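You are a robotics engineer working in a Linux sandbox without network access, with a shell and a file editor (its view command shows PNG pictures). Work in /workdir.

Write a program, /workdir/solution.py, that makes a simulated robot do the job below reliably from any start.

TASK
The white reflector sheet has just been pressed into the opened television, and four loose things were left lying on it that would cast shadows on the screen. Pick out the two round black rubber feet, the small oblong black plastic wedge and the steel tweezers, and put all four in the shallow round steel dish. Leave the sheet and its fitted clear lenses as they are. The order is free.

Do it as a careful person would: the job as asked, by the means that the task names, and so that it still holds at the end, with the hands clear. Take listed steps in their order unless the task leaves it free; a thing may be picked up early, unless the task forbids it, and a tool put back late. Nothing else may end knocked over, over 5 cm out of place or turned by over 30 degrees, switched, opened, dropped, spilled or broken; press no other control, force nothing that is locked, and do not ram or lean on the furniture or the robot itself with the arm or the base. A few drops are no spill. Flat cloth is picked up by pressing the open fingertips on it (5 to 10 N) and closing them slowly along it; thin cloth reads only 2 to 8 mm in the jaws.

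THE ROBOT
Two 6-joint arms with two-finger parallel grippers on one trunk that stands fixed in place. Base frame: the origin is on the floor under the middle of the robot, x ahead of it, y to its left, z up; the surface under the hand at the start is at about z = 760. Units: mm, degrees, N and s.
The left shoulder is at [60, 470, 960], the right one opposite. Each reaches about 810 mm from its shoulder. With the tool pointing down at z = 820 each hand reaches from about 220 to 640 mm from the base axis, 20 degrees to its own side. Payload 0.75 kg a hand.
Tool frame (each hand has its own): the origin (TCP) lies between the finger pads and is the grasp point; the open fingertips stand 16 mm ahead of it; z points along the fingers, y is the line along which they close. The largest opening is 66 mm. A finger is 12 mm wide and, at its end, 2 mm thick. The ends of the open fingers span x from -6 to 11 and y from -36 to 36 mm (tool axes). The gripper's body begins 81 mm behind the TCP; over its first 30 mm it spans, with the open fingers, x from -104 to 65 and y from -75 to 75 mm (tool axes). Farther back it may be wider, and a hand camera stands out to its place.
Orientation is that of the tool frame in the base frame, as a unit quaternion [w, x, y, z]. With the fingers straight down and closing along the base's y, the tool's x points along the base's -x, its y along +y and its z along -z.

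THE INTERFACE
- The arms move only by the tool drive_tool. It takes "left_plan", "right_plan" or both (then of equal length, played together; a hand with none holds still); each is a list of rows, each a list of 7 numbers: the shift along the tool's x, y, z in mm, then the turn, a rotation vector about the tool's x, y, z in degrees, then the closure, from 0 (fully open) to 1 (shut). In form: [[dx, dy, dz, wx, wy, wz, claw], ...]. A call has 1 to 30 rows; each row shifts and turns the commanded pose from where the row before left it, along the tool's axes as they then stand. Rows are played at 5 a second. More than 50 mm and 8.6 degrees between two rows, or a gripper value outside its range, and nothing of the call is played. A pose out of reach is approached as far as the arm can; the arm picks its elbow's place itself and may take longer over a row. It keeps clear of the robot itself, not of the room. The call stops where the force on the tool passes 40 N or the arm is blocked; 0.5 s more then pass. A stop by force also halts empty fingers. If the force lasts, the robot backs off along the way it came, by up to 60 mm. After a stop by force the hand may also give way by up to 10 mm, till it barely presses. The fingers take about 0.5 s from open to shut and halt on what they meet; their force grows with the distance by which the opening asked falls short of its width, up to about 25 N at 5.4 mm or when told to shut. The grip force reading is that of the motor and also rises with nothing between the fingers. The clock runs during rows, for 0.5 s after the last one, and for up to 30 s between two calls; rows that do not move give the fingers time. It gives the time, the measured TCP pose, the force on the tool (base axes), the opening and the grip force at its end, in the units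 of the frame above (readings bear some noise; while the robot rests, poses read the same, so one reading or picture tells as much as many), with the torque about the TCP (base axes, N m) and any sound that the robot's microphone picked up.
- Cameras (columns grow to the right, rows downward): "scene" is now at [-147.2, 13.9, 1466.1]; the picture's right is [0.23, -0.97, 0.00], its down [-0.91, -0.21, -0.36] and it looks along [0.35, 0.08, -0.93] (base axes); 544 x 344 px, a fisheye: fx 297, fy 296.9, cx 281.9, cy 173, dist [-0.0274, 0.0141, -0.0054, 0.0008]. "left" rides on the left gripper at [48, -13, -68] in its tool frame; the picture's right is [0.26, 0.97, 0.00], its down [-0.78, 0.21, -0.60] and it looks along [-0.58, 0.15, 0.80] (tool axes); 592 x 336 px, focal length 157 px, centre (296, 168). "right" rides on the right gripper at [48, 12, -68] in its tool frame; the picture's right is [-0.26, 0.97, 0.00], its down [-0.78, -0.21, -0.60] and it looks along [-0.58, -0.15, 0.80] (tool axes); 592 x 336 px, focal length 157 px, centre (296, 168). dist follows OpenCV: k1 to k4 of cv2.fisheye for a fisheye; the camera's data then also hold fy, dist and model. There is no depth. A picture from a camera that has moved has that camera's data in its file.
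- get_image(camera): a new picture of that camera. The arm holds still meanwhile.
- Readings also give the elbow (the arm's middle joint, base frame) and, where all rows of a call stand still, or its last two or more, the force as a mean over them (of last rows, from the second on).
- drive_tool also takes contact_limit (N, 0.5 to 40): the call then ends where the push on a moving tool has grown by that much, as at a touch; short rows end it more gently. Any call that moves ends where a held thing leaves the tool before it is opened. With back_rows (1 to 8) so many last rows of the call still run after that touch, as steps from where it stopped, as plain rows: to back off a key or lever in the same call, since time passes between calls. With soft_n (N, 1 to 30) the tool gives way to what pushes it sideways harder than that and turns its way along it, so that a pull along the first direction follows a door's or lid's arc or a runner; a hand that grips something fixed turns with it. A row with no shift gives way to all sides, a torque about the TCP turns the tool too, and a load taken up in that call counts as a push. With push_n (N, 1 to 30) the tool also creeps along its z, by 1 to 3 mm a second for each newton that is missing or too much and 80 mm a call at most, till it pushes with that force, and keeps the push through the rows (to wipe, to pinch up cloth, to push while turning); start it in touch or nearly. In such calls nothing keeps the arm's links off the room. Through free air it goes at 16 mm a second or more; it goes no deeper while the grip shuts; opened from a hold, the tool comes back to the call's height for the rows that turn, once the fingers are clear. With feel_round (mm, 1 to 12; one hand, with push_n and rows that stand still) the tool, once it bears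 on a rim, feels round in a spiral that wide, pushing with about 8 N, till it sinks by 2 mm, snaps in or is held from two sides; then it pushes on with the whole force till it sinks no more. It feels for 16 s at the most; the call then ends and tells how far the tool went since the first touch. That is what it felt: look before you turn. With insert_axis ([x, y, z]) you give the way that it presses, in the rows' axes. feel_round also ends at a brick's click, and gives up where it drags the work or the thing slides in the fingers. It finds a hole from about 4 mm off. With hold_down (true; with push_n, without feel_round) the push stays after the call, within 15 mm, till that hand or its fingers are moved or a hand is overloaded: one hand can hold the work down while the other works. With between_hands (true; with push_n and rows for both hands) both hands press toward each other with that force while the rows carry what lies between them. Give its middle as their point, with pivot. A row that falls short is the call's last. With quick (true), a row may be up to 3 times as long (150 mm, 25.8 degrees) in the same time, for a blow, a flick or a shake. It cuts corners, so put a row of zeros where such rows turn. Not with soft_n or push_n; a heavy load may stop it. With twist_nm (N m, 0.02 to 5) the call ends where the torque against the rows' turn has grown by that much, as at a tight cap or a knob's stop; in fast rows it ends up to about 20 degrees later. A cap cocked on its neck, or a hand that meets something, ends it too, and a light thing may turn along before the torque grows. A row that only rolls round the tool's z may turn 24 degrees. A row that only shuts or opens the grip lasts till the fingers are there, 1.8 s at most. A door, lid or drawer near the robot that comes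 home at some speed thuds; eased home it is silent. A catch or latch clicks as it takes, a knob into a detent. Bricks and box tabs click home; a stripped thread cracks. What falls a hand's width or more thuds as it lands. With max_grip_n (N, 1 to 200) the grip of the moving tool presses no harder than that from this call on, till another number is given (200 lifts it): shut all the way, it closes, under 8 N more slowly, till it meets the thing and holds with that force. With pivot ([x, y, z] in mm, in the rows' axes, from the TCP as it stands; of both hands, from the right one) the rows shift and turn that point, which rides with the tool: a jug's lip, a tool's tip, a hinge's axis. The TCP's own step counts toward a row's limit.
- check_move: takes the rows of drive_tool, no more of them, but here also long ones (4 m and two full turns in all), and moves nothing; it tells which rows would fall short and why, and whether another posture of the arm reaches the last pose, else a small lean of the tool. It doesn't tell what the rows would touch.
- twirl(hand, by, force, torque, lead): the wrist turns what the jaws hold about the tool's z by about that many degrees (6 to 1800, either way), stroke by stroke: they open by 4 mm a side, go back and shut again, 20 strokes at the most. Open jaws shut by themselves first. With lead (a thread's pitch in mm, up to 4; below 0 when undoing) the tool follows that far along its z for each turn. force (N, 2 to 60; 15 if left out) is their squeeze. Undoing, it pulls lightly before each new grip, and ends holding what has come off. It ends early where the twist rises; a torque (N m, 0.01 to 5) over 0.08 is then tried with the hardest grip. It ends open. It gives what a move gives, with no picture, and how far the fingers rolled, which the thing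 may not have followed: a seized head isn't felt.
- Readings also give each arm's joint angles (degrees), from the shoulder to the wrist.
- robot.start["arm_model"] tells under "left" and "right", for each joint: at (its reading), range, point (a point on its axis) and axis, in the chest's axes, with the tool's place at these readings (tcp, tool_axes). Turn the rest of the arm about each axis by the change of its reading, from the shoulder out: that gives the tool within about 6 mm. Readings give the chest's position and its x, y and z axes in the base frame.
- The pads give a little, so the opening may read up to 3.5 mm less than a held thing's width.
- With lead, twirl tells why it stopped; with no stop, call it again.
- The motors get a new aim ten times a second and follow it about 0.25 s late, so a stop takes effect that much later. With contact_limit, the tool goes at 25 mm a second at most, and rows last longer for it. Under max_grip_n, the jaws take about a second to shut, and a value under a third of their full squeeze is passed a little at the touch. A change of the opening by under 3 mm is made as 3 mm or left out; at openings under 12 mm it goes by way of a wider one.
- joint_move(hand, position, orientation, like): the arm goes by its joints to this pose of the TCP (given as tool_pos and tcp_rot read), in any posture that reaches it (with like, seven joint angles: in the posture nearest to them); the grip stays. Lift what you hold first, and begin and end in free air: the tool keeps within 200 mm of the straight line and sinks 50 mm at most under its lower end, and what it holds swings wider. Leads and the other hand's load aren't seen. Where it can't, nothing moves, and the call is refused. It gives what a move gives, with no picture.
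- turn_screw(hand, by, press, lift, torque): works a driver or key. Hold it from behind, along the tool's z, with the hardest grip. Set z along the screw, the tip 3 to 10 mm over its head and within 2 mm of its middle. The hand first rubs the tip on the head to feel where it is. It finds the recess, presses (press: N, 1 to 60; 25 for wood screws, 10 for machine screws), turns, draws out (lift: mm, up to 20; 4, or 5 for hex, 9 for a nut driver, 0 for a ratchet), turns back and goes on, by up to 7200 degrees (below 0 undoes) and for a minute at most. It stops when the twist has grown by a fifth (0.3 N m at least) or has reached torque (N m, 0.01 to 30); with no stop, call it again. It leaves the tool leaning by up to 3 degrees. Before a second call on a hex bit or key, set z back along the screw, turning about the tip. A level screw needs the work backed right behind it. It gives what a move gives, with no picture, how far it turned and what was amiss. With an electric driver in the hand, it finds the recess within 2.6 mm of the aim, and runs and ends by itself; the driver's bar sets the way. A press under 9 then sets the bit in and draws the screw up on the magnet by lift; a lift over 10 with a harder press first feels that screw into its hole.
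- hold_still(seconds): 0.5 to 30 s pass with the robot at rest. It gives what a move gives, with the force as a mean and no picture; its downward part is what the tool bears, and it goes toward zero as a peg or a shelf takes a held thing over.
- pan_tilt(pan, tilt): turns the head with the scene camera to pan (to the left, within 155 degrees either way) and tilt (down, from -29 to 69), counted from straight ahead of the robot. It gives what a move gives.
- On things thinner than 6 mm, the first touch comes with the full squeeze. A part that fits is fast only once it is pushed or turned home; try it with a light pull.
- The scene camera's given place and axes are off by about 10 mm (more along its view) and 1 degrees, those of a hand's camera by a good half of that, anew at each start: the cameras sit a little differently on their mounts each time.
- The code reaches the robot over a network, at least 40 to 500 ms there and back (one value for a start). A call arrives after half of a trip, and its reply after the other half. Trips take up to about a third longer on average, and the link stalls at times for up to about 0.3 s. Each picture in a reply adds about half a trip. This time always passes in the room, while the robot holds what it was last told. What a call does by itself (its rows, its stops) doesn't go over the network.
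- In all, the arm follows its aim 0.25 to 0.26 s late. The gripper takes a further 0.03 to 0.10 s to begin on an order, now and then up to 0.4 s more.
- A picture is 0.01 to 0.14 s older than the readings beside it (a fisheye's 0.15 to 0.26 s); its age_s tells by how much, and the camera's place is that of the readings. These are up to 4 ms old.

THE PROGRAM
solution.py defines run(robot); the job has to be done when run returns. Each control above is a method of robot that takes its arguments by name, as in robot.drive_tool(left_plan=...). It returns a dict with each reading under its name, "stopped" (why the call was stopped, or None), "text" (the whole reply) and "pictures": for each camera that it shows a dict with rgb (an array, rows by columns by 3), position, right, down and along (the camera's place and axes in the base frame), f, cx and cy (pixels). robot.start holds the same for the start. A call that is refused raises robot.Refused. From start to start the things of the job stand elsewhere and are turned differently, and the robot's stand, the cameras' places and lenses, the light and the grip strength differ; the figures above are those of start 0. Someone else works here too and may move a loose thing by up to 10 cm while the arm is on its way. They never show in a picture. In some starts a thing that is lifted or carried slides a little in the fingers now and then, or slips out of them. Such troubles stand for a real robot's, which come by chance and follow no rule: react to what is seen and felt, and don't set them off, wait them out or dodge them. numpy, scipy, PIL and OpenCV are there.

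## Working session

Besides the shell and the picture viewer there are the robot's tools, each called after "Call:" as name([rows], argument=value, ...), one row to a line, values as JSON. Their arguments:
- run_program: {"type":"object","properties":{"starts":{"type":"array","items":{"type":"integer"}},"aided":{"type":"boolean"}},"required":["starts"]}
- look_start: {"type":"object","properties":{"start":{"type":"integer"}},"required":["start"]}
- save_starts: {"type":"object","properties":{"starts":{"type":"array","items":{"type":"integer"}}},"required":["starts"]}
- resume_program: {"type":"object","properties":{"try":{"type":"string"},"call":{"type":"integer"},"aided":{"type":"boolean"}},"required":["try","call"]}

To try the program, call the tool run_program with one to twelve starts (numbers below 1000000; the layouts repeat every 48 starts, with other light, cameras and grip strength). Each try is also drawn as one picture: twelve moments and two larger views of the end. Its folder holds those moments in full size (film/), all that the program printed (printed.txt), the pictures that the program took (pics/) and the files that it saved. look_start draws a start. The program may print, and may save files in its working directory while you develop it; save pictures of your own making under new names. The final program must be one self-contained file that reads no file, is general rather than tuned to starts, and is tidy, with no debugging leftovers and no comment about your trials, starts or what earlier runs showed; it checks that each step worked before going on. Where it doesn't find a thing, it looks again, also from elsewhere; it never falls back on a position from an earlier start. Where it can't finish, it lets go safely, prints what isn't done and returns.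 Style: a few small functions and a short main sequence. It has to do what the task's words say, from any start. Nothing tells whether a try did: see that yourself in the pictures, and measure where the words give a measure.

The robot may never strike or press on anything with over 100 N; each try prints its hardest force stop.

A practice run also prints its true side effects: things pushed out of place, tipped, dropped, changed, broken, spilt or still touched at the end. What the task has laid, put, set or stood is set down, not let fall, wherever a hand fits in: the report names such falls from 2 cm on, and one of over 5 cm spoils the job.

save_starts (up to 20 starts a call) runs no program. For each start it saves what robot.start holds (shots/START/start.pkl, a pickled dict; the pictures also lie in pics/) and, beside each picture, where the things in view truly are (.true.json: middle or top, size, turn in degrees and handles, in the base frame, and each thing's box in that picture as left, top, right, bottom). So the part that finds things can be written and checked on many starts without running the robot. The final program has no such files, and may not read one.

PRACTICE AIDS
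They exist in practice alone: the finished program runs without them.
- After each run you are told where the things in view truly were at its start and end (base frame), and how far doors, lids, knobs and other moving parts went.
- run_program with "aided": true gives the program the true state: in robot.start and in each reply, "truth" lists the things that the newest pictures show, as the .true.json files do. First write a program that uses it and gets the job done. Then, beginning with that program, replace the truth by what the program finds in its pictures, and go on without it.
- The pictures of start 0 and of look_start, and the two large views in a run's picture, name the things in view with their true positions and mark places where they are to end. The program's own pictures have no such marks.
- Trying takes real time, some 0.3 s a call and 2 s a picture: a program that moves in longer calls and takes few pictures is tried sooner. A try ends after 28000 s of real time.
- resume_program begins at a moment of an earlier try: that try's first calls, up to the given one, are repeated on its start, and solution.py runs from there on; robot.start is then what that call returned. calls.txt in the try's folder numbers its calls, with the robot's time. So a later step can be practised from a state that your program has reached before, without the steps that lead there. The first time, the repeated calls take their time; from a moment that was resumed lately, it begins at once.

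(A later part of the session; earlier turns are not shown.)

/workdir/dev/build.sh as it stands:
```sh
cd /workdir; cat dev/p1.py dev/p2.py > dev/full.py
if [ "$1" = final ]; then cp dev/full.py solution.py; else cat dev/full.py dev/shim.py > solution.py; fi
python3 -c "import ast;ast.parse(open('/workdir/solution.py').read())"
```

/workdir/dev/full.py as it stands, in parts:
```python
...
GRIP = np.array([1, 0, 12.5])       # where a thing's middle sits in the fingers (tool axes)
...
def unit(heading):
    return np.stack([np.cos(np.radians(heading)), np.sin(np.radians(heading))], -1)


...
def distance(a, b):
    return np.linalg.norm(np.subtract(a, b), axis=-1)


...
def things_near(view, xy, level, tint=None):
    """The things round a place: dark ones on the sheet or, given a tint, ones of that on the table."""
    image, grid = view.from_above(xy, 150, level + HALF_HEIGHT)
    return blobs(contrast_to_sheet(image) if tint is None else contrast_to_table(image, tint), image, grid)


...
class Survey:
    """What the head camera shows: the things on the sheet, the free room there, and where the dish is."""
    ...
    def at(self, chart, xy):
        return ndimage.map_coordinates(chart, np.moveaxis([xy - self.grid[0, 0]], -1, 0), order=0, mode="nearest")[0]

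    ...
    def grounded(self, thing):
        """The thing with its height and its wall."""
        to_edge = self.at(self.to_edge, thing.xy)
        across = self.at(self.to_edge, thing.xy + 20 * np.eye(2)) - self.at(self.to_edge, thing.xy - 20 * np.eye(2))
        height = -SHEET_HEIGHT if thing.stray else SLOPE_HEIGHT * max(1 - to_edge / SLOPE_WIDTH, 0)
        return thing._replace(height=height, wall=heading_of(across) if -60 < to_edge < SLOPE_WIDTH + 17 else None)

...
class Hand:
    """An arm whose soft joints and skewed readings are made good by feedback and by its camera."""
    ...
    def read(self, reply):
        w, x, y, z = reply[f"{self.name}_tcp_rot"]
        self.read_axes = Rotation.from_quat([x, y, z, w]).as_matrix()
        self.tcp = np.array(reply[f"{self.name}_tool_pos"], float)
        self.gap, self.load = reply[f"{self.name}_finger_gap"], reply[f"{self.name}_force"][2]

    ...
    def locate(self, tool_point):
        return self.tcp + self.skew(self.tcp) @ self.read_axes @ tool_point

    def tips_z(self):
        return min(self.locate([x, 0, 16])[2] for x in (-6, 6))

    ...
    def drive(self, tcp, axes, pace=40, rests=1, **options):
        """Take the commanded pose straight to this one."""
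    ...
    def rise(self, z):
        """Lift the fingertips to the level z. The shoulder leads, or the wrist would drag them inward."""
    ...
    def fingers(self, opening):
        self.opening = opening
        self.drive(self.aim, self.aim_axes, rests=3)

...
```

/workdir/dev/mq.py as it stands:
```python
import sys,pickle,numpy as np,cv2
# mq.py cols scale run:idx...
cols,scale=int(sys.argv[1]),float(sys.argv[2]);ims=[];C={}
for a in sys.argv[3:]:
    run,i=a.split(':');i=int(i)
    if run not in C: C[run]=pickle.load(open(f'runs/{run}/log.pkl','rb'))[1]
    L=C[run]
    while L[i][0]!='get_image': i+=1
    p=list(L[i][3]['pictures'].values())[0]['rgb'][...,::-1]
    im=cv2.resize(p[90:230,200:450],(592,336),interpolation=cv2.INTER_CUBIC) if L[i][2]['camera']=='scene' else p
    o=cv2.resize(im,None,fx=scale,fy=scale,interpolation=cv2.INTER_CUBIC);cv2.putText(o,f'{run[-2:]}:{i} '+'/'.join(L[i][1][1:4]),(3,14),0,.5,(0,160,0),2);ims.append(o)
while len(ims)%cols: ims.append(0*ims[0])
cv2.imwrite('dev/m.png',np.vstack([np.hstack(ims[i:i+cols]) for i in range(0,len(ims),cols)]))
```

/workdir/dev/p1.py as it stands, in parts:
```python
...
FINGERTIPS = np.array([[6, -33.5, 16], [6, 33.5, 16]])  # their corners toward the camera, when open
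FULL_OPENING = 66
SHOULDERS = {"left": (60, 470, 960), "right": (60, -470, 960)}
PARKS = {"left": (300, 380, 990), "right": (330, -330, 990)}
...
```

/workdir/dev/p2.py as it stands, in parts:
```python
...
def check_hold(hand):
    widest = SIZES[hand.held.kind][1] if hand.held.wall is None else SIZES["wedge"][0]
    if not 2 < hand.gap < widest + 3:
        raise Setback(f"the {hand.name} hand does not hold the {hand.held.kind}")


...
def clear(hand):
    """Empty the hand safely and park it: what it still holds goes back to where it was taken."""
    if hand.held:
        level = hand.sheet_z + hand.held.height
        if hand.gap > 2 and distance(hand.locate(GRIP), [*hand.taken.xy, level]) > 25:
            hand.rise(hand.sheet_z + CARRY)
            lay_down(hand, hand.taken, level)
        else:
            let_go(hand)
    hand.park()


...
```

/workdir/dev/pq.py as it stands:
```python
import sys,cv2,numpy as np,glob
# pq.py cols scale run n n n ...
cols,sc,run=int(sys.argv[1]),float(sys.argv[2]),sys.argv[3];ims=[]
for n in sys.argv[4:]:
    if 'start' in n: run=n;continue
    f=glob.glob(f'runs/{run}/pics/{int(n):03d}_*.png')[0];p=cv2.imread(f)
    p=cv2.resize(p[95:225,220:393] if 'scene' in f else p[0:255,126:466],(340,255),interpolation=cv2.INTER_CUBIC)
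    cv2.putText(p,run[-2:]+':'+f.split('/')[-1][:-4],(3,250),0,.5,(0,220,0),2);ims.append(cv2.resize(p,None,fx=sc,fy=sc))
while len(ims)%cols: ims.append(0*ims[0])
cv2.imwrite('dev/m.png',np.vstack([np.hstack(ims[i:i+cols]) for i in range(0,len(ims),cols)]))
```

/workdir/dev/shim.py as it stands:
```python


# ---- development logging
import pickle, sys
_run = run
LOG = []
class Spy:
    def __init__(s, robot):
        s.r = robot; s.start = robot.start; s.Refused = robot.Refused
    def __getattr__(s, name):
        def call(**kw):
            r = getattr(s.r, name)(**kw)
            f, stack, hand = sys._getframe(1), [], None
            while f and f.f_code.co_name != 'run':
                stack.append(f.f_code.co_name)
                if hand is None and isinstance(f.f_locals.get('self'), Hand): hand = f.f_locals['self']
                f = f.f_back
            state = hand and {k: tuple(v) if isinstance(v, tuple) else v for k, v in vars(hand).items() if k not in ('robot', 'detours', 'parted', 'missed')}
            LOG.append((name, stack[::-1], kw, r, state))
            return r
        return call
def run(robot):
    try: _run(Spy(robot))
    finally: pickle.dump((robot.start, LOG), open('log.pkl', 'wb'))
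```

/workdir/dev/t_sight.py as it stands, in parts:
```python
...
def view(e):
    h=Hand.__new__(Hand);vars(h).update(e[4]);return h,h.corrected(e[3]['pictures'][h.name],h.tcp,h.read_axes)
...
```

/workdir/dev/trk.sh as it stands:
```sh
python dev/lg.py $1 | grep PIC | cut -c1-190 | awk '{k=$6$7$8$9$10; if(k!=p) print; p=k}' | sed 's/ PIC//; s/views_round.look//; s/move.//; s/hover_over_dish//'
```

```bash
cd /workdir; python dev/pq.py 4 1 033_start36 271 279 283 290 297 306 320 033_start45 $(ls runs/033_start45/pics | grep 'right.png' | tail -2 | head -1 | cut -c1-3)
cat > /tmp/exp.py <<'E'


def run(robot):
    import pickle
    h = Hand(robot, "right")
    h.opening = h.gap
    def show(tag): print(tag, 'gap', h.gap, 'tcp', h.tcp, flush=True)
    show('start')
    def grip(n):
        h.opening = 0
        r = robot.drive_tool(right_plan=[[0]*6+[1]]*8, max_grip_n=n); h.read(r); print(n, 'N', h.gap, r['right_finger_force'])
    for n in (2, 4, 8, 15, 200): grip(n)
    robot.get_image(camera="right")
    h.sheet_z = h.tips_z()
    h.rise(h.sheet_z + 75); show('lifted'); robot.get_image(camera="right")
    for n in (8, 4): grip(n)
    robot.get_image(camera="right")
    h.drive(h.aim + [0, -40, 0], h.aim_axes); show('moved'); robot.get_image(camera="right")
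    h.drive(h.aim + [0, 0, -62], h.aim_axes, pace=15); show('down')
    h.fingers(20); h.rise(h.sheet_z + 75); robot.get_image(camera="right")
    for n in (2, 4, 8, 15, 200): grip(n)
    robot.get_image(camera="right")
E
cat dev/full.py /tmp/exp.py > solution.py
```

```text
(no output)
```

View /workdir/dev/m.png

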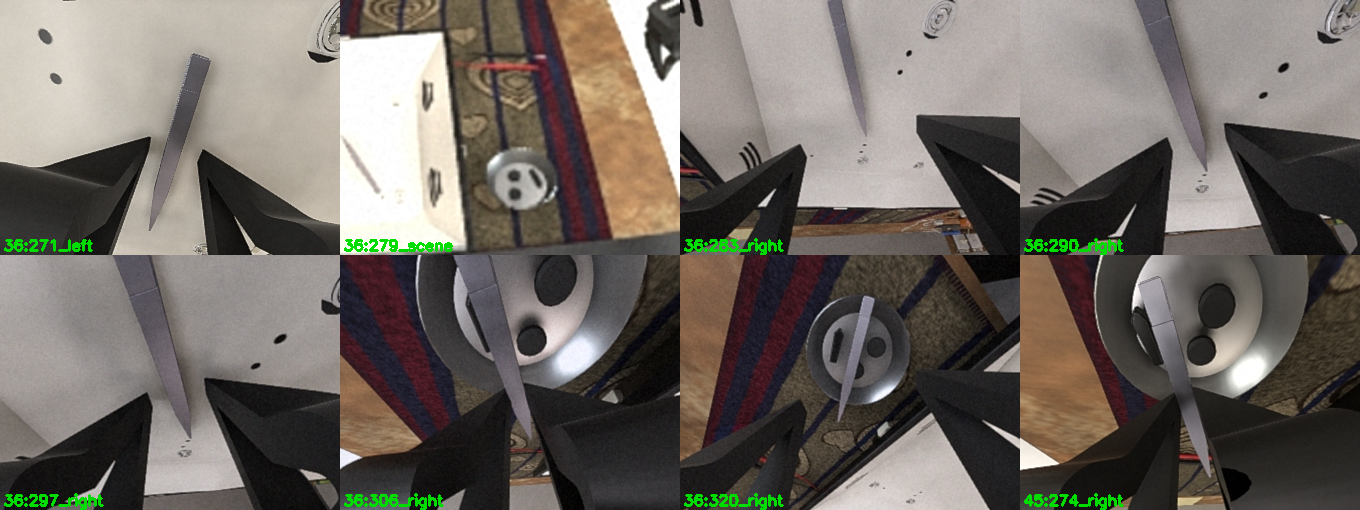

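Call:
resume_program(try="033_start42", call=348, aided=true)

```text
start 42: the program ran to its end; ended at 457 s after 26 calls; force stops 0; side effects: tweezers was dropped, not set down; steel tweezers was let fall 5 cm into its place; picture: runs/034_start42/film.png
truly, at the start (base frame, mm): steel screw dish middle [410.0, -212.0, 774.0], turned 102.0 degrees; rubber foot middle [500.0, 90.0, 775.0], turned -89.0 degrees; steel tweezers middle [489.0, 142.0, 773.0], turned -4.0 degrees; sprung leg of the steel tweezers middle [488.0, 142.0, 776.0], turned to 3.4 degrees (shut 0.0, open 4.0); white reflector sheet middle [501.0, 249.0, 782.0], its own corners [[301.0, 598.0, 809.0], [301.0, -98.0, 809.0], [702.0, -98.0, 808.0], [702.0, 598.0, 808.0]], 100% lying open; opened television middle [500.0, 248.0, 788.0], turned -90.0 degrees; red probe of the LED tester middle [650.0, -223.0, 766.0], turned -98.0 degrees
truly, at the end (base frame, mm): steel screw dish middle [407.0, -201.0, 774.0], turned 101.0 degrees; rubber foot middle [392.0, -191.0, 770.0], turned -106.0 degrees; steel tweezers middle [458.0, 10.0, 777.0], turned -167.0 degrees; sprung leg of the steel tweezers middle [458.0, 10.0, 773.0], turned to 3.3 degrees (shut 0.0, open 4.0); opened television middle [500.0, 248.0, 788.0], turned -90.0 degrees; white reflector sheet middle [502.0, 250.0, 782.0], its own corners [[301.0, 598.0, 808.0], [302.0, -98.0, 808.0], [703.0, -97.0, 808.0], [702.0, 598.0, 809.0]], 100% lying open; heart pattern blanket middle [685.0, 143.0, 761.0], its own corners [[310.0, 633.0, 761.0], [310.0, -315.0, 761.0], [1060.0, -315.0, 761.0], [1060.0, 482.0, 761.0]], 100% lying open; red probe of the LED tester middle [650.0, -223.0, 766.0], turned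 -98.0 degrees; black probe of the LED tester middle [680.0, -223.0, 766.0], turned -98.0 degrees; black lead of the multimeter middle [449.0, 638.0, 746.0]; red lead of the multimeter middle [489.0, 639.0, 758.0]
truly, parts that move: sprung leg of the steel tweezers turns from 0 (shut) to 4 (open) degrees: 3.4 at the start, -0 to 3.6 on the way, 3.3 at the end; top drawer of the chest slides from 0 (shut) to 380 (open) mm: 0 at the start, 0 to 0 on the way, 0 at the end
start gap 31.9 tcp [438.9  54.9 794.9]
2 N 1.6 13.6
4 N 1.6 13.4
8 N 1.6 13.4
15 N 1.6 13.7
200 N 1.6 14.1
lifted gap 1.6 tcp [442.5  59.1 869.1]
8 N 1.6 13.1
4 N 1.6 13.4
moved gap 1.6 tcp [440.9  21.4 876.8]
down gap 1.6 tcp [443.7  23.7 840.6]
2 N 0.0 14.0
4 N 0.0 13.8
8 N 0.0 14.3
15 N 0.0 14.1
200 N 0.0 14.3
```

```bash
cd /workdir; cat > /tmp/t.py <<'E'
import sys,json;sys.path.insert(0,'dev');from full import *
def load(run,n):
    j=json.load(open(f'runs/{run}/pics/{n}.json'));j['rgb']=cv2.imread(f'runs/{run}/pics/{n}.png')[...,::-1].copy()
    for k in('position','right','down','along'): j[k]=np.array(j[k],float)
    return j
if __name__=='__main__':
  print(open('runs/033_start36/pics/279_scene.json').read()[:600])
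  for run,n in (('033_start36','279_scene'),('033_start42','343_scene'),('033_start42','369_scene'),('033_start42','422_scene'),('033_start42','456_scene')):
    s=Survey(load(run,n),np.zeros(2));print(run,n,[(s.grounded(t)[:3],s.grounded(t)[5:],s.at(s.to_edge,t.xy)) for t in s.things])
E
python /tmp/t.py
cat > /tmp/exp.py <<'E'


def run(robot):
    print(robot.start["left_finger_gap"], robot.start["stopped"], robot.start["left_tool_pos"])
    r = robot.get_image(camera="left")
    print([t for t in r["truth"] if "tweezers" in t["name"]])
E
cat dev/full.py /tmp/exp.py > solution.py
```

```text
{"position": [-126.5, -6.9, 1483.2], "right": [-0.0852, -0.9964, 0.0], "down": [-0.816, 0.0698, -0.5738], "along": [0.5717, -0.0489, -0.819], "f": 297.0, "cx": 281.9, "cy": 173.0, "fy": 296.9, "dist": [-0.0274, 0.0141, -0.0054, 0.0008], "model": "fisheye", "age_s": 0.19}
033_start36 279_scene [(('tweezers', array([357.54567055, 100.91614445]), np.float64(-151.42580590614568)), (0, None), np.float64(139.50845852492242))]
033_start42 343_scene [(('tweezers', array([547.7845985 ,  20.39197515]), np.float64(116.63397731739552)), (0, None), np.float64(136.0))]
033_start42 369_scene [(('tweezers', array([489.652793 ,  37.1675138]), np.float64(-168.23802417128252)), (0, None), np.float64(148.78024902519823))]
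033_start42 422_scene []
033_start42 456_scene []
```

Call:
resume_program(try="033_start42", call=329, aided=true)

```text
start 42: the program ran to its end; ended at 394 s after 1 calls; force stops 0; side effects: tweezers was dropped, not set down; steel tweezers was let fall 8 cm into its place; picture: runs/035_start42/film.png
truly, at the start (base frame, mm): steel screw dish middle [410.0, -212.0, 774.0], turned 102.0 degrees; rubber foot middle [500.0, 90.0, 775.0], turned -89.0 degrees; steel tweezers middle [489.0, 142.0, 773.0], turned -4.0 degrees; sprung leg of the steel tweezers middle [488.0, 142.0, 776.0], turned to 3.4 degrees (shut 0.0, open 4.0); white reflector sheet middle [501.0, 249.0, 782.0], its own corners [[301.0, 598.0, 809.0], [301.0, -98.0, 809.0], [702.0, -98.0, 808.0], [702.0, 598.0, 808.0]], 100% lying open; opened television middle [500.0, 248.0, 788.0], turned -90.0 degrees; red probe of the LED tester middle [650.0, -223.0, 766.0], turned -98.0 degrees
truly, at the end (base frame, mm): black plastic wedge middle [413.0, -228.0, 770.0], turned 21.0 degrees; steel screw dish middle [407.0, -201.0, 774.0], turned 101.0 degrees; rubber foot middle [424.0, -191.0, 770.0], turned -97.0 degrees; steel tweezers middle [451.0, 46.0, 777.0], turned -170.0 degrees; sprung leg of the steel tweezers middle [452.0, 43.0, 777.0], turned to 3.5 degrees (shut 0.0, open 4.0); white reflector sheet middle [501.0, 247.0, 782.0], its own corners [[301.0, 596.0, 808.0], [301.0, -100.0, 809.0], [702.0, -100.0, 808.0], [702.0, 596.0, 808.0]], 100% lying open; opened television middle [500.0, 248.0, 788.0], turned -90.0 degrees; heart pattern blanket middle [685.0, 143.0, 761.0], its own corners [[310.0, 633.0, 761.0], [310.0, -315.0, 761.0], [1060.0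, -315.0, 761.0], [1060.0, 482.0, 761.0]], 100% lying open; red probe of the LED tester middle [650.0, -223.0, 766.0], turned -98.0 degrees; black probe of the LED tester middle [680.0, -223.0, 766.0], turned -98.0 degrees
truly, parts that move: sprung leg of the steel tweezers turns from 0 (shut) to 4 (open) degrees: 3.4 at the start, 3.3 to 3.6 on the way, 3.5 at the end; top drawer of the chest slides from 0 (shut) to 380 (open) mm: 0 at the start, 0 to 0 on the way, 0 at the end
0.0 stopped in row 12 (left hand): the held thing left the tool; the commanded pose is now the measured one [463.3, 44.3, 873.8]
[{'name': 'steel tweezers', 'centre': [451.0, 46.0, 777.0], 'size': [125.0, 10.0, 2.0], 'yaw': -170.0, 'tilt': 89, 'foot_top_z': [771.0, 782.0]}, {'name': 'sprung leg of the steel tweezers', 'centre': [452.0, 43.0, 777.0], 'moves': 'turns', 'axis': [-0.01, 0.01, 1.0], 'pivot': [499.0, 55.0, 777.0], 'now': 3.5, 'shut_open': [0.0, 4.0]}]
```

```bash
cd /workdir; python - <<'E'
s=open('dev/p2.py').read()
s=s.replace("if not 2 < hand.gap < widest + 3:","if not EMPTY_GAP < hand.gap < widest + 3:").replace("if hand.gap > 2 and","if hand.gap > EMPTY_GAP and")
open('dev/p2.py','w').write(s)
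s=open('dev/p1.py').read()
s=s.replace("FULL_OPENING = 66\n","FULL_OPENING, EMPTY_GAP = 66, 0.6   # tweezers on edge are squeezed to little more than that\n")
open('dev/p1.py','w').write(s)
E
sh dev/build.sh; grep -n EMPTY_GAP solution.py
```

```text
26:FULL_OPENING, EMPTY_GAP = 66, 0.6   # tweezers on edge are squeezed to little more than that
627:    if not EMPTY_GAP < hand.gap < widest + 3:
713:        if hand.gap > EMPTY_GAP and distance(hand.locate(GRIP), [*hand.taken.xy, level]) > 25:
```

Call:
run_program(starts=[36,42], aided=true)

```text
start 36: the program ran to its end; ended at 405 s after 293 calls; force stops 0; side effects: none; picture: runs/036_start36/film.png
truly, at the start (base frame, mm): black plastic wedge middle [391.0, 50.0, 777.0], turned -83.0 degrees; steel screw dish middle [316.0, -152.0, 774.0], turned -26.0 degrees; rubber foot middle [400.0, 100.0, 776.0], turned -90.0 degrees; rubber foot middle [400.0, 140.0, 775.0], turned -88.0 degrees; steel tweezers middle [389.0, 192.0, 773.0], turned -4.0 degrees; white reflector sheet middle [401.0, 299.0, 782.0], its own corners [[201.0, 648.0, 809.0], [201.0, -48.0, 809.0], [602.0, -48.0, 808.0], [602.0, 648.0, 808.0]], 100% lying open; opened television middle [400.0, 298.0, 788.0], turned -90.0 degrees; sprung leg of the steel tweezers middle [388.0, 192.0, 776.0], turned to 3.4 degrees (shut 0.0, open 4.0); heart pattern blanket middle [585.0, 193.0, 761.0], its own corners [[210.0, 683.0, 761.0], [210.0, -265.0, 761.0], [960.0, -265.0, 761.0], [960.0, 532.0, 761.0]], 100% lying open; red probe of the LED tester middle [550.0, -172.0, 766.0], turned -98.0 degrees; black probe of the LED tester middle [580.0, -172.0, 766.0], turned -98.0 degrees; black stand foot of the television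 middle [664.0, 429.0, 768.0], turned -164.0 degrees
truly, at the end (base frame, mm): black plastic wedge middle [320.0, -171.0, 770.0], turned -160.0 degrees; steel screw dish middle [316.0, -149.0, 774.0], turned -27.0 degrees; rubber foot middle [329.0, -137.0, 770.0], turned -97.0 degrees; rubber foot middle [300.0, -140.0, 770.0], turned -105.0 degrees; steel tweezers middle [337.0, -142.0, 781.0], turned 20.0 degrees; white reflector sheet middle [401.0, 300.0, 782.0], its own corners [[201.0, 649.0, 808.0], [201.0, -47.0, 809.0], [601.0, -47.0, 808.0], [602.0, 648.0, 809.0]], 100% lying open; opened television middle [400.0, 298.0, 788.0], turned -90.0 degrees; sprung leg of the steel tweezers middle [336.0, -142.0, 784.0], turned to 3.4 degrees (shut 0.0, open 4.0); red probe of the LED tester middle [550.0, -172.0, 766.0], turned -98.0 degrees; black probe of the LED tester middle [580.0, -172.0, 766.0], turned -98.0 degrees; black lead of the multimeter middle [349.0, 688.0, 746.0]; red lead of the multimeter middle [389.0, 689.0, 758.0]; heart pattern blanket middle [585.0, 193.0, 761.0], its own corners [[210.0, 683.0, 761.0], [210.0, -265.0, 761.0], [960.0, -265.0, 761.0], [960.0, 532.0, 761.0]], 100% lying open; black stand foot of the television middle [664.0, 429.0, 768.0], turned -164.0 degrees; white diffuser plate middle [585.0, -595.0, 761.0], turned 0.0 degrees
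truly, parts that move: sprung leg of the steel tweezers turns from 0 (shut) to 4 (open) degrees: 3.4 at the start, 2 to 3.6 on the way, 3.4 at the end
All four things lie in the dish.

start 42: the program ran to its end; ended at 518 s after 438 calls; force stops 0; side effects: none; picture: runs/036_start42/film.png
truly, at the start (base frame, mm): steel screw dish middle [410.0, -212.0, 774.0], turned 102.0 degrees; rubber foot middle [500.0, 90.0, 775.0], turned -89.0 degrees; steel tweezers middle [489.0, 142.0, 773.0], turned -4.0 degrees; sprung leg of the steel tweezers middle [488.0, 142.0, 776.0], turned to 3.4 degrees (shut 0.0, open 4.0); white reflector sheet middle [501.0, 249.0, 782.0], its own corners [[301.0, 598.0, 809.0], [301.0, -98.0, 809.0], [702.0, -98.0, 808.0], [702.0, 598.0, 808.0]], 100% lying open; opened television middle [500.0, 248.0, 788.0], turned -90.0 degrees; red probe of the LED tester middle [650.0, -223.0, 766.0], turned -98.0 degrees
truly, at the end (base frame, mm): black plastic wedge middle [416.0, -228.0, 770.0], turned 15.0 degrees; steel screw dish middle [410.0, -204.0, 774.0], turned 97.0 degrees; rubber foot middle [425.0, -192.0, 770.0], turned -103.0 degrees; steel tweezers middle [433.0, -199.0, 781.0], turned 23.0 degrees; sprung leg of the steel tweezers middle [432.0, -199.0, 784.0], turned to 3.4 degrees (shut 0.0, open 4.0); white reflector sheet middle [501.0, 249.0, 782.0], its own corners [[303.0, 599.0, 808.0], [298.0, -97.0, 808.0], [698.0, -100.0, 809.0], [704.0, 596.0, 809.0]], 100% lying open; opened television middle [498.0, 247.0, 788.0], turned -90.0 degrees; black lead of the multimeter middle [449.0, 638.0, 746.0]; red lead of the multimeter middle [489.0, 639.0, 758.0]; red probe of the LED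 tester middle [650.0, -223.0, 766.0], turned -98.0 degrees; black probe of the LED tester middle [679.0, -223.0, 766.0], turned -98.0 degrees
truly, parts that move: sprung leg of the steel tweezers turns from 0 (shut) to 4 (open) degrees: 3.4 at the start, 1.6 to 3.5 on the way, 3.4 at the end; top drawer of the chest slides from 0 (shut) to 380 (open) mm: 0 at the start, 0 to 0 on the way, 0 at the end
Trying again: the right arm stopped: stopped in row 8 (right hand): the held thing left the tool; the commanded pose is now the measured one
Trying again: the right hand does not hold the foot
Trying again: the right hand does not hold the foot
Trying again: the right hand does not hold the foot
All four things lie in the dish.
```

```bash
cd /workdir; cat > dev/t_along.py <<'E'
import sys,pickle;sys.path.insert(0,'dev');from full import *
from t_sight import view
import full
def one(run):
    st,L=pickle.load(open(f'runs/{run}/log.pkl','rb'));out=[]
    for i,e in enumerate(L):
        if e[0]=='get_image' and 'pick' in e[1] and e[4]['name']=='right':
            tr=[t for t in e[3]['truth'] if t['name']=='steel tweezers']
            h,v=view(e);g=h.locate(GRIP)[:2]
            if not tr or distance(tr[0]['centre'][:2],g)>35: continue
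            seen=[];old=full.classify
            def spy(p,k):
                r=old(p,k)
                if r and r[0]=='tweezers': seen.append((r,p))
                return r
            full.classify=spy;things_near(v,g,h.sheet_z);full.classify=old
            c=np.array(tr[0]['centre'][:2]);a=unit(tr[0]['yaw']);a*=np.sign(a[0]);lean=np.degrees(np.arccos(-h.read_axes[2,2]))
            s=[(p-c)@a for r,p in seen if distance(r[1],c)<30]
            out.append(f'[{i} L{lean:.0f} g{(g-c)@a:.0f} '+(f'{s[0].min():.0f}..{s[0].max():.0f}]' if s else '-]'))
    return run+' '+' '.join(out)
if __name__=='__main__':
    from multiprocessing import Pool
    print('\n'.join(Pool(2).map(one,sys.argv[1:])))
E
python dev/t_along.py 036_start36 036_start42 028_start1 028_start18 028_start20 028_start9 027_start17 027_start19 027_start21 027_start22 027_start23 026_start13 026_start15 026_start16; sh dev/trk.sh 036_start42 | cut -c1-150
cp solution.py /tmp/dev_solution.py; cat > /tmp/exp.py <<'E'


def run(robot):
    print(robot.start["right_finger_gap"], robot.start["right_tool_pos"], robot.start["right_tcp_rot"])
    r = robot.get_image(camera="right")
    print([t for t in r["truth"] if "steel" in t["name"]])
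E
cat dev/full.py /tmp/exp.py > solution.py
```

```text
036_start36 [252 L19 g-11 -54..73] [254 L20 g-5 -49..74] [259 L19 g-1 -53..78] [266 L20 g-2 -57..78]
036_start42 [396 L28 g-19 -60..73] [398 L30 g-8 -57..74] [403 L30 g-6 -61..83] [410 L30 g-4 -62..74]
028_start1 [192 L2 g-17 -66..59] [194 L3 g-16 -66..59] [200 L2 g-20 -66..61] [206 L2 g-18 -64..65]
028_start18 [304 L12 g-16 -60..66] [306 L14 g-10 -61..67] [311 L13 g-12 -61..69] [317 L13 g-12 -61..72]
028_start20 [317 L29 g-18 -53..66] [319 L33 g-8 -47..68] [324 L33 g-7 -63..71] [329 L34 g-6 -63..76]
028_start9 [335 L31 g-15 -40..74] [337 L36 g-0 -31..76] [343 L36 g8 -44..86] [348 L36 g5 -55..82]
027_start17 [213 L17 g-13 -61..70] [215 L19 g-6 -58..71] [220 L19 g-11 -62..75] [226 L19 g-8 -62..72]
027_start19 [282 L30 g-23 -51..67] [284 L35 g-8 -40..69] [291 L34 g-2 -52..74] [296 L34 g-3 -62..77]
027_start21 [218 L3 g-11 -58..70] [220 L3 g-7 -59..69] [225 L3 g-10 -59..73] [232 L3 g-7 -58..73]
027_start22 [255 L13 g-16 -61..68] [257 L14 g-10 -61..70] [261 L13 g-14 -62..73] [267 L14 g-6 -62..74]
027_start23 [252 L15 g-12 -59..68] [254 L15 g-8 -57..69] [259 L14 g-10 -60..72] [265 L15 g-7 -60..73]
026_start13 [271 L10 g-12 -61..66] [273 L11 g-9 -61..66] [278 L10 g-14 -61..68] [284 L10 g-13 -61..71]
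026_start15 [178 L1 g-16 -63..64] [180 L2 g-13 -63..64] [185 L1 g-15 -63..66] [191 L1 g-14 -63..68]
026_start16 [283 L16 g-12 -63..59] [285 L15 g-14 -64..59] [290 L14 g-19 -65..58] [296 L14 g-17 -63..73]
3 scene survey None D[410,-212,774] F[500,90,775] T[489,142,773]
5 right survey/calibrate/look 772.0 W[491,0,777] D[410,-212,774] F[500,49,776] F[500,90,775] T[489,142,773]
17 right check_dish// 769.2 D[410,-212,774] F[500,90,775] T[489,142,773]
20 left calibrate/look 772.0 W[491,0,777] D[410,-212,774] F[500,49,776] F[500,90,775] T[489,142,773]
30 left pick/sight/ 769.3 W[491,0,777] D[410,-212,774] F[500,49,776] T[489,142,773]
32 left pick/look 769.3 W[491,0,777] D[410,-212,774] T[489,142,773]
38 left pick/straddle/look 769.3 W[491,0,777] D[410,-212,774] F[500,49,776] T[489,142,773]
44 left pick/straddle/look 773.4 W[492,-2,775] D[410,-212,774] F[501,48,775] T[489,140,773]
62 scene survey None W[397,62,777] D[410,-212,774] F[501,48,776] T[488,141,773]
66 right pick/sight/ 769.2 W[397,62,777] D[410,-212,774] F[501,48,776] F[501,89,775] T[488,141,773]
73 right pick/straddle/look 769.2 W[397,62,777] D[410,-212,774] F[501,48,776] T[488,141,773]
78 right pick/straddle/look 770.4 W[396,64,776] D[410,-212,774] F[502,50,776] T[489,142,773]
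88 right put_in_dish/look 770.4 W[420,-236,808] D[410,-212,774] F[500,51,776] F[500,91,775] T[488,143,773]
101 scene survey None W[417,-232,770] D[408,-209,774] F[500,51,776] F[500,91,775] T[488,143,773]
103 right check_dish// 770.4 W[417,-232,770] D[408,-209,774] F[500,51,776]
106 left pick/sight/ 773.4 W[417,-232,770] D[408,-209,774] F[500,51,776] F[500,91,775] T[488,143,773]
119 left pick/straddle/look 773.8 W[417,-232,770] D[408,-209,774] F[502,50,775] F[501,90,775] T[489,141,773]
136 scene survey None W[417,-232,770] D[408,-209,774] F[444,4,776] F[500,89,775] T[488,140,773]
140 right pick/sight/ 770.4 D[408,-209,774] F[444,4,776] F[500,89,775] T[488,140,773]
153 right pick/straddle/look 770.8 D[408,-209,774] F[445,5,775] F[501,90,775] T[489,142,773]
162 right put_in_dish/look 770.8 W[417,-232,770] D[408,-209,774] F[422,-200,809] F[501,89,775] T[489,141,773]
174 scene survey None W[419,-232,770] D[410,-208,774] F[423,-195,770] F[501,89,775] T[489,141,773]
210 scene survey None W[419,-232,770] D[410,-208,774] F[423,-195,770] F[389,58,777] T[488,140,773]
214 right pick/sight/ 770.8 D[410,-208,774] F[389,58,777] T[488,140,773]
227 right pick/straddle/look 771.3 D[410,-208,774] F[390,60,776] T[489,142,773]
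237 scene survey None D[410,-208,774] F[403,-2,779] T[488,143,773]
239 right check_dish// 771.3 W[419,-232,770] D[410,-208,774] F[423,-195,770] F[403,-2,779] T[488,143,773]
241 right pick/sight/ 771.3 D[410,-208,774] F[403,-2,779] T[488,143,773]
255 right pick/straddle/look 771.1 D[410,-208,774] F[364,-40,778] T[488,143,773]
262 scene survey None D[409,-208,774] F[362,-42,779] T[486,141,773]
264 right check_dish// 771.1 W[419,-232,770] D[409,-208,774] F[423,-195,770] F[362,-42,779] T[486,141,773]
273 right pick/straddle/look 771.1 D[409,-208,774] F[423,-195,770] F[362,-42,779] T[486,141,773]
281 right pick/straddle/look 771.1 D[409,-208,774] F[423,-195,770] F[363,-41,777] T[486,141,773]
291 scene survey None D[410,-208,774] F[423,-195,770] F[368,-38,777] T[486,141,773]
293 right check_dish// 771.1 W[419,-232,770] D[410,-208,774] F[423,-195,770] F[368,-38,777] T[486,141,773]
295 right pick/sight/ 771.1 D[410,-208,774] F[423,-195,770] F[368,-38,777] T[486,141,773]
307 right pick/straddle/look 771.1 D[410,-208,774] F[368,-38,775] T[486,141,773]
317 scene survey None D[410,-208,774] F[358,-52,783] T[486,141,773]
319 right check_dish// 771.1 W[419,-232,770] D[410,-208,774] F[423,-195,770] F[358,-52,783] T[486,141,773]
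321 right pick/sight/ 771.1 D[410,-208,774] F[358,-52,783] T[486,141,773]
328 right pick/straddle/look 771.1 D[410,-208,774] F[358,-52,782] T[486,141,773]
335 right pick/straddle/look 771.1 D[410,-208,774] F[358,-52,780] T[486,141,773]
349 right put_in_dish/look 771.1 W[419,-232,770] D[410,-208,774] F[423,-195,770] F[390,-199,805] T[486,141,773]
360 scene survey None W[422,-231,770] D[413,-208,774] F[427,-195,770] F[390,-197,770] T[486,141,773]
378 left pick/straddle/look 771.4 W[422,-231,770] D[413,-208,774] F[427,-195,770] F[390,-197,770] T[487,140,773]
392 scene survey None W[422,-231,770] D[413,-208,774] F[427,-195,770] F[390,-197,770] T[434,59,773]
396 right pick/sight/ 771.1 D[413,-208,774] T[434,59,773]
410 right pick/straddle/look 776.0 D[413,-208,774] T[435,60,774]
419 right put_in_dish/look 776.0 D[413,-208,774] F[427,-195,770] F[390,-197,770] T[436,-213,806]
434 scene survey None D[410,-204,774] F[425,-192,770] F[388,-191,770] T[433,-199,781]
436 right check_dish// 776.0 W[416,-228,770] D[410,-204,774] F[425,-192,770] F[388,-191,770] T[433,-199,781]
```

Call:
resume_program(try="033_start36", call=269, aided=true)

```text
start 36: the program ran to its end; ended at 376 s after 1 calls; force stops 0; side effects: tweezers is still touched; tweezers leg is still touched; picture: runs/037_start36/film.png
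truly, at the start (base frame, mm): black plastic wedge middle [391.0, 50.0, 777.0], turned -83.0 degrees; steel screw dish middle [316.0, -152.0, 774.0], turned -26.0 degrees; rubber foot middle [400.0, 100.0, 776.0], turned -90.0 degrees; rubber foot middle [400.0, 140.0, 775.0], turned -88.0 degrees; steel tweezers middle [389.0, 192.0, 773.0], turned -4.0 degrees; white reflector sheet middle [401.0, 299.0, 782.0], its own corners [[201.0, 648.0, 809.0], [201.0, -48.0, 809.0], [602.0, -48.0, 808.0], [602.0, 648.0, 808.0]], 100% lying open; opened television middle [400.0, 298.0, 788.0], turned -90.0 degrees; sprung leg of the steel tweezers middle [388.0, 192.0, 776.0], turned to 3.4 degrees (shut 0.0, open 4.0); heart pattern blanket middle [585.0, 193.0, 761.0], its own corners [[210.0, 683.0, 761.0], [210.0, -265.0, 761.0], [960.0, -265.0, 761.0], [960.0, 532.0, 761.0]], 100% lying open; red probe of the LED tester middle [550.0, -172.0, 766.0], turned -98.0 degrees; black probe of the LED tester middle [580.0, -172.0, 766.0], turned -98.0 degrees; black stand foot of the television middle [664.0, 429.0, 768.0], turned -164.0 degrees
truly, at the end (base frame, mm): black plastic wedge middle [319.0, -167.0, 770.0], turned -161.0 degrees; steel screw dish middle [315.0, -143.0, 774.0], turned -27.0 degrees; rubber foot middle [328.0, -136.0, 770.0], turned -104.0 degrees; rubber foot middle [296.0, -132.0, 770.0], turned -104.0 degrees; steel tweezers middle [334.0, -149.0, 805.0], turned 22.0 degrees; sprung leg of the steel tweezers middle [333.0, -149.0, 808.0], turned to 3.6 degrees (shut 0.0, open 4.0); red probe of the LED tester middle [550.0, -172.0, 766.0], turned -98.0 degrees; white reflector sheet middle [402.0, 300.0, 782.0], its own corners [[201.0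, 649.0, 808.0], [202.0, -47.0, 808.0], [603.0, -46.0, 809.0], [602.0, 649.0, 809.0]], 100% lying open; opened television middle [400.0, 299.0, 788.0], turned -90.0 degrees; black probe of the LED tester middle [580.0, -172.0, 766.0], turned -98.0 degrees; red lead of the LED tester middle [581.0, 294.0, 764.0]; black lead of the LED tester middle [591.0, 279.0, 764.0]; black lead of the multimeter middle [349.0, 688.0, 746.0]; heart pattern blanket middle [585.0, 193.0, 761.0], its own corners [[210.0, 683.0, 761.0], [210.0, -265.0, 761.0], [960.0, -265.0, 761.0], [960.0, 532.0, 761.0]], 100% lying open; black stand foot of the television middle [664.0, 429.0, 768.0], turned -164.0 degrees
truly, parts that move: sprung leg of the steel tweezers turns from 0 (shut) to 4 (open) degrees: 3.4 at the start, 3.3 to 3.6 on the way, 3.6 at the end
8.8 [324.9, -136.0, 825.5] [0.235, -0.228, 0.944, 0.037]
[{'name': 'steel screw dish', 'centre': [315.0, -143.0, 774.0], 'size': [104.0, 101.0, 23.0], 'yaw': -27.0, 'tilt': 0, 'foot_top_z': [762.0, 786.0]}, {'name': 'steel tweezers', 'centre': [334.0, -149.0, 805.0], 'size': [125.0, 10.0, 2.0], 'yaw': 22.0, 'tilt': 1, 'foot_top_z': [804.0, 806.0]}, {'name': 'sprung leg of the steel tweezers', 'centre': [333.0, -149.0, 808.0], 'moves': 'turns', 'axis': [0.37, -0.93, 0.01], 'pivot': [289.0, -167.0, 805.0], 'now': 3.6, 'shut_open': [0.0, 4.0]}]
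```

```bash
cd /workdir; python dev/mq.py 3 0.75 036_start42:241 036_start42:248 036_start42:255 036_start42:266 036_start42:273 036_start42:281 036_start42:295 036_start42:307 036_start42:335; python dev/lg.py 036_start42 240 262 | cut -c1-150; python dev/lg.py 036_start42 281 290 | cut -c1-150;  python dev/lg.py 036_start42 307 316 | cut -c1-150
```

```text
240 290 r move/pick/sight/views_round/go [397.6   0.5 874.3] lag [-0.1 -0.6  0.5] r [ 0.2 -0.1 -0.2] F [-14.9 -24.3  -1.4] g 66.0  
241 PIC right move/pick/sight/views_round/look 771.3 D[410,-208,774] F[403,-2,779] T[488,143,773]
242 291 r move/pick/go [400.6   2.1 850.8] lag [-2.1  0.6  7. ] r [ 0.6 -0.3  0.3] F [1.8 3.7 5.4] g 66.0  
243 PIC right move/pick/look 771.3 D[410,-208,774] F[403,-2,779] T[488,143,773]
244 293 r move/pick/straddle/lower [401.7   0.5 822. ] lag [-2.7 -0.4  3.2] r [-0.1  0.2  0.2] F [-10.1 -12.5   3.1] g 41.9  
245 294 r move/pick/straddle/lower [404.3   3.9 815.7] lag [-1.   2.1  6.7] r [ 0.6 -0.3  0.3] F [3.5 5.1 5.6] g 41.9  
246 295 r move/pick/straddle/lower [402.3   1.3 806.1] lag [-1.8  1.5  3.1] r [ 0.2 -0.1  0.2] F [-13.1 -18.3   1.9] g 41.9  
247 PIC right move/pick/straddle/look 771.3 D[410,-208,774] F[403,-2,779] T[488,143,773]
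248 296 r move/pick/straddle/lower [402.7   1.2 803.7] lag [-1.3  1.7  5.2] r [ 0.2 -0.1  0.2] F [-5.9 -6.1  4.8] g 41.9  
249 296 r move/pick/straddle/lower [402.3   1.  800.1] lag [-1.2  1.7  4.7] r [0.  0.2 0.2] F [-5.5 -6.9  4.8] g 41.9  
250 298 r move/pick/straddle/lower [402.8   1.2 796.4] lag [-0.6  1.9  4. ] r [0.3 0.1 0.3] F [3.2 6.3 3.5] g 41.9  
251 299 r move/pick/straddle/touch [403.6   1.9 787.8] lag [ 0.2  2.6 10. ] r [ 0.5 -0.1  0.4] F [1.1 1.7 5. ] g 41.9  
252 301 r move/pick/straddle/touch [404.3   2.5 787.6] lag [ 0.9  3.2 10. ] r [ 0.8 -0.3  0.3] F [-1.  -1.3  8.6] g 41.9  
253 303 r move/pick/straddle/touch [404.3   2.5 787.6] lag [ 0.9  3.2 10. ] r [ 0.8 -0.3  0.3] F [-2.2 -1.7  7.5] g 41.9  
254 304 r move/pick/straddle/touch [404.2   2.4 787.5] lag [0.8 3.1 6.9] r [ 0.8 -0.3  0.3] F [ 8.6 11.7  6.6] g 41.9  
255 PIC right move/pick/straddle/look 771.1 D[410,-208,774] F[364,-40,778] T[488,143,773]
256 306 r move/pick/fingers [411.   -2.6 789.1] lag [ 7.6 -1.9  8.5] r [ 0.6 -0.8 -0.2] F [3.8 0.2 5.3] g 15.5  
257 307 r move/pick/rise [407.9   1.5 799.5] lag [0. 0. 0.] r [0. 0. 0.] F [-3.1 -3.1  2. ] g 0.0 stopped in row 1 (right hand): the held thing left 
258 309 r move/pick/rise [406.1  -1.3 841.4] lag [ -1.8  -2.8 -21.2] r [-1.7  1.2  0.1] F [ 3.1  4.5 -7.4] g 0.0  
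259 310 r move/pick/rise [406.8  -0.4 862.1] lag [ -1.1  -1.9 -21.5] r [-1.7  1.2 -0.1] F [-0.4 -0.9 -8.5] g 0.0  
260 312 r survey/clear_hands/clear/let_go/fingers [406.5   0.1 863.6] lag [ -1.4  -1.4 -20. ] r [-1.6  1.2 -0.1] F [ 1.7  2.1 -6.5] g 9.9  
261 314 r survey/clear_hands/clear/park/go [ 333.4 -326.9  999.2] lag [ 2.5  2.6 -3.3] r [0.3 0.1 0.2] F [9.6 7.6 1.3] g 66.0  
262 PIC scene survey None D[409,-208,774] F[362,-42,779] T[486,141,773]
281 PIC right move/pick/straddle/look 771.1 D[409,-208,774] F[423,-195,770] F[363,-41,777] T[486,141,773]
282 336 r move/pick/fingers [364.1 -34.9 800.8] lag [2.6 2.  6.8] r [ 0.8 -0.4  0. ] F [-2.9 -3.2  2.4] g 33.8  
283 338 r move/pick/touch [364.2 -34.8 796.1] lag [ 2.7  2.1 10. ] r [ 0.7 -0.3  0. ] F [-3.9 -7.9  7.3] g 33.8  
284 340 r move/pick/touch [364.4 -34.7 796. ] lag [ 2.9  2.2 10. ] r [ 0.7 -0.3  0. ] F [-7.2 -9.2  6.7] g 33.8  
285 341 r move/pick/touch [364.3 -34.8 795.9] lag [2.8 2.1 6.9] r [ 0.7 -0.3  0. ] F [1.8 2.3 5. ] g 33.8  
286 342 r move/pick/fingers [362.5 -34.1 795.4] lag [1.  2.8 6.4] r [ 0.5 -0.4  0.3] F [2.7 4.1 2.9] g 0.0  
287 344 r survey/clear_hands/clear/let_go/fingers [362.2 -34.6 794.9] lag [0.7 2.3 5.9] r [ 0.5 -0.2  0.1] F [ 0.2 -0.2  3.4] g 9.9  
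288 344 r survey/clear_hands/clear/let_go/rise [364.6 -33.  804.3] lag [ -2.3  -3.9 -17.2] r [-1.8  1.2  0.2] F [-0.1 -0.1 -7.6] g 9.9  
289 346 r survey/clear_hands/clear/let_go/rise [365.9 -31.9 863. ] lag [ -1.   -2.8 -16.4] r [-1.6  1.  -0.1] F [-0.5 -1.2 -8.4] g 9.9  
290 348 r survey/clear_hands/clear/park/go [ 331.4 -327.4  998.5] lag [ 0.5  2.1 -4. ] r [0.5 0.3 0. ] F [10.5  7.1  0.7] g 65.4  
307 PIC right move/pick/straddle/look 771.1 D[410,-208,774] F[368,-38,775] T[486,141,773]
308 366 r move/pick/fingers [368.9 -31.1 795.9] lag [2.4 2.  6.6] r [ 0.5 -0.2  0. ] F [ -8.4 -12.6   2. ] g 34.4  
309 368 r move/pick/touch [369.6 -30.5 792.9] lag [ 3.1  2.6 10. ] r [ 0.7 -0.2  0. ] F [-4.6 -7.8  8.2] g 34.4  
310 370 r move/pick/touch [369.7 -30.5 792.8] lag [ 3.2  2.6 10. ] r [ 0.7 -0.2  0. ] F [-3.4 -5.9  7.4] g 34.4  
311 371 r move/pick/touch [369.7 -30.5 792.7] lag [3.2 2.6 6.9] r [ 0.7 -0.2  0. ] F [-3.9 -7.5  4.6] g 34.4  
312 372 r move/pick/fingers [369.3 -30.3 792.6] lag [2.8 2.8 6.8] r [ 0.6 -0.4  0. ] F [-1.1 -3.1  3.8] g 0.0  
313 374 r survey/clear_hands/clear/let_go/fingers [368.8 -30.3 792.3] lag [2.3 2.8 6.5] r [ 0.5 -0.4  0. ] F [-0.9 -2.7  3.6] g 9.9  
314 375 r survey/clear_hands/clear/let_go/rise [370.9 -26.9 806. ] lag [ -1.1  -1.7 -12.7] r [-1.2  0.7  0. ] F [ 7.4 10.4 -5.9] g 9.9  
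315 376 r survey/clear_hands/clear/let_go/rise [370.6 -28.4 858.8] lag [ -1.4  -3.2 -16.1] r [-1.9  0.9 -0. ] F [-0.8 -1.  -7.8] g 9.9  
316 379 r survey/clear_hands/clear/park/go [ 331.6 -327.4 1001.4] lag [ 0.7  2.1 -1.1] r [ 0.6  0.  -0.1] F [11.   7.3  0.8] g 66.0  
```

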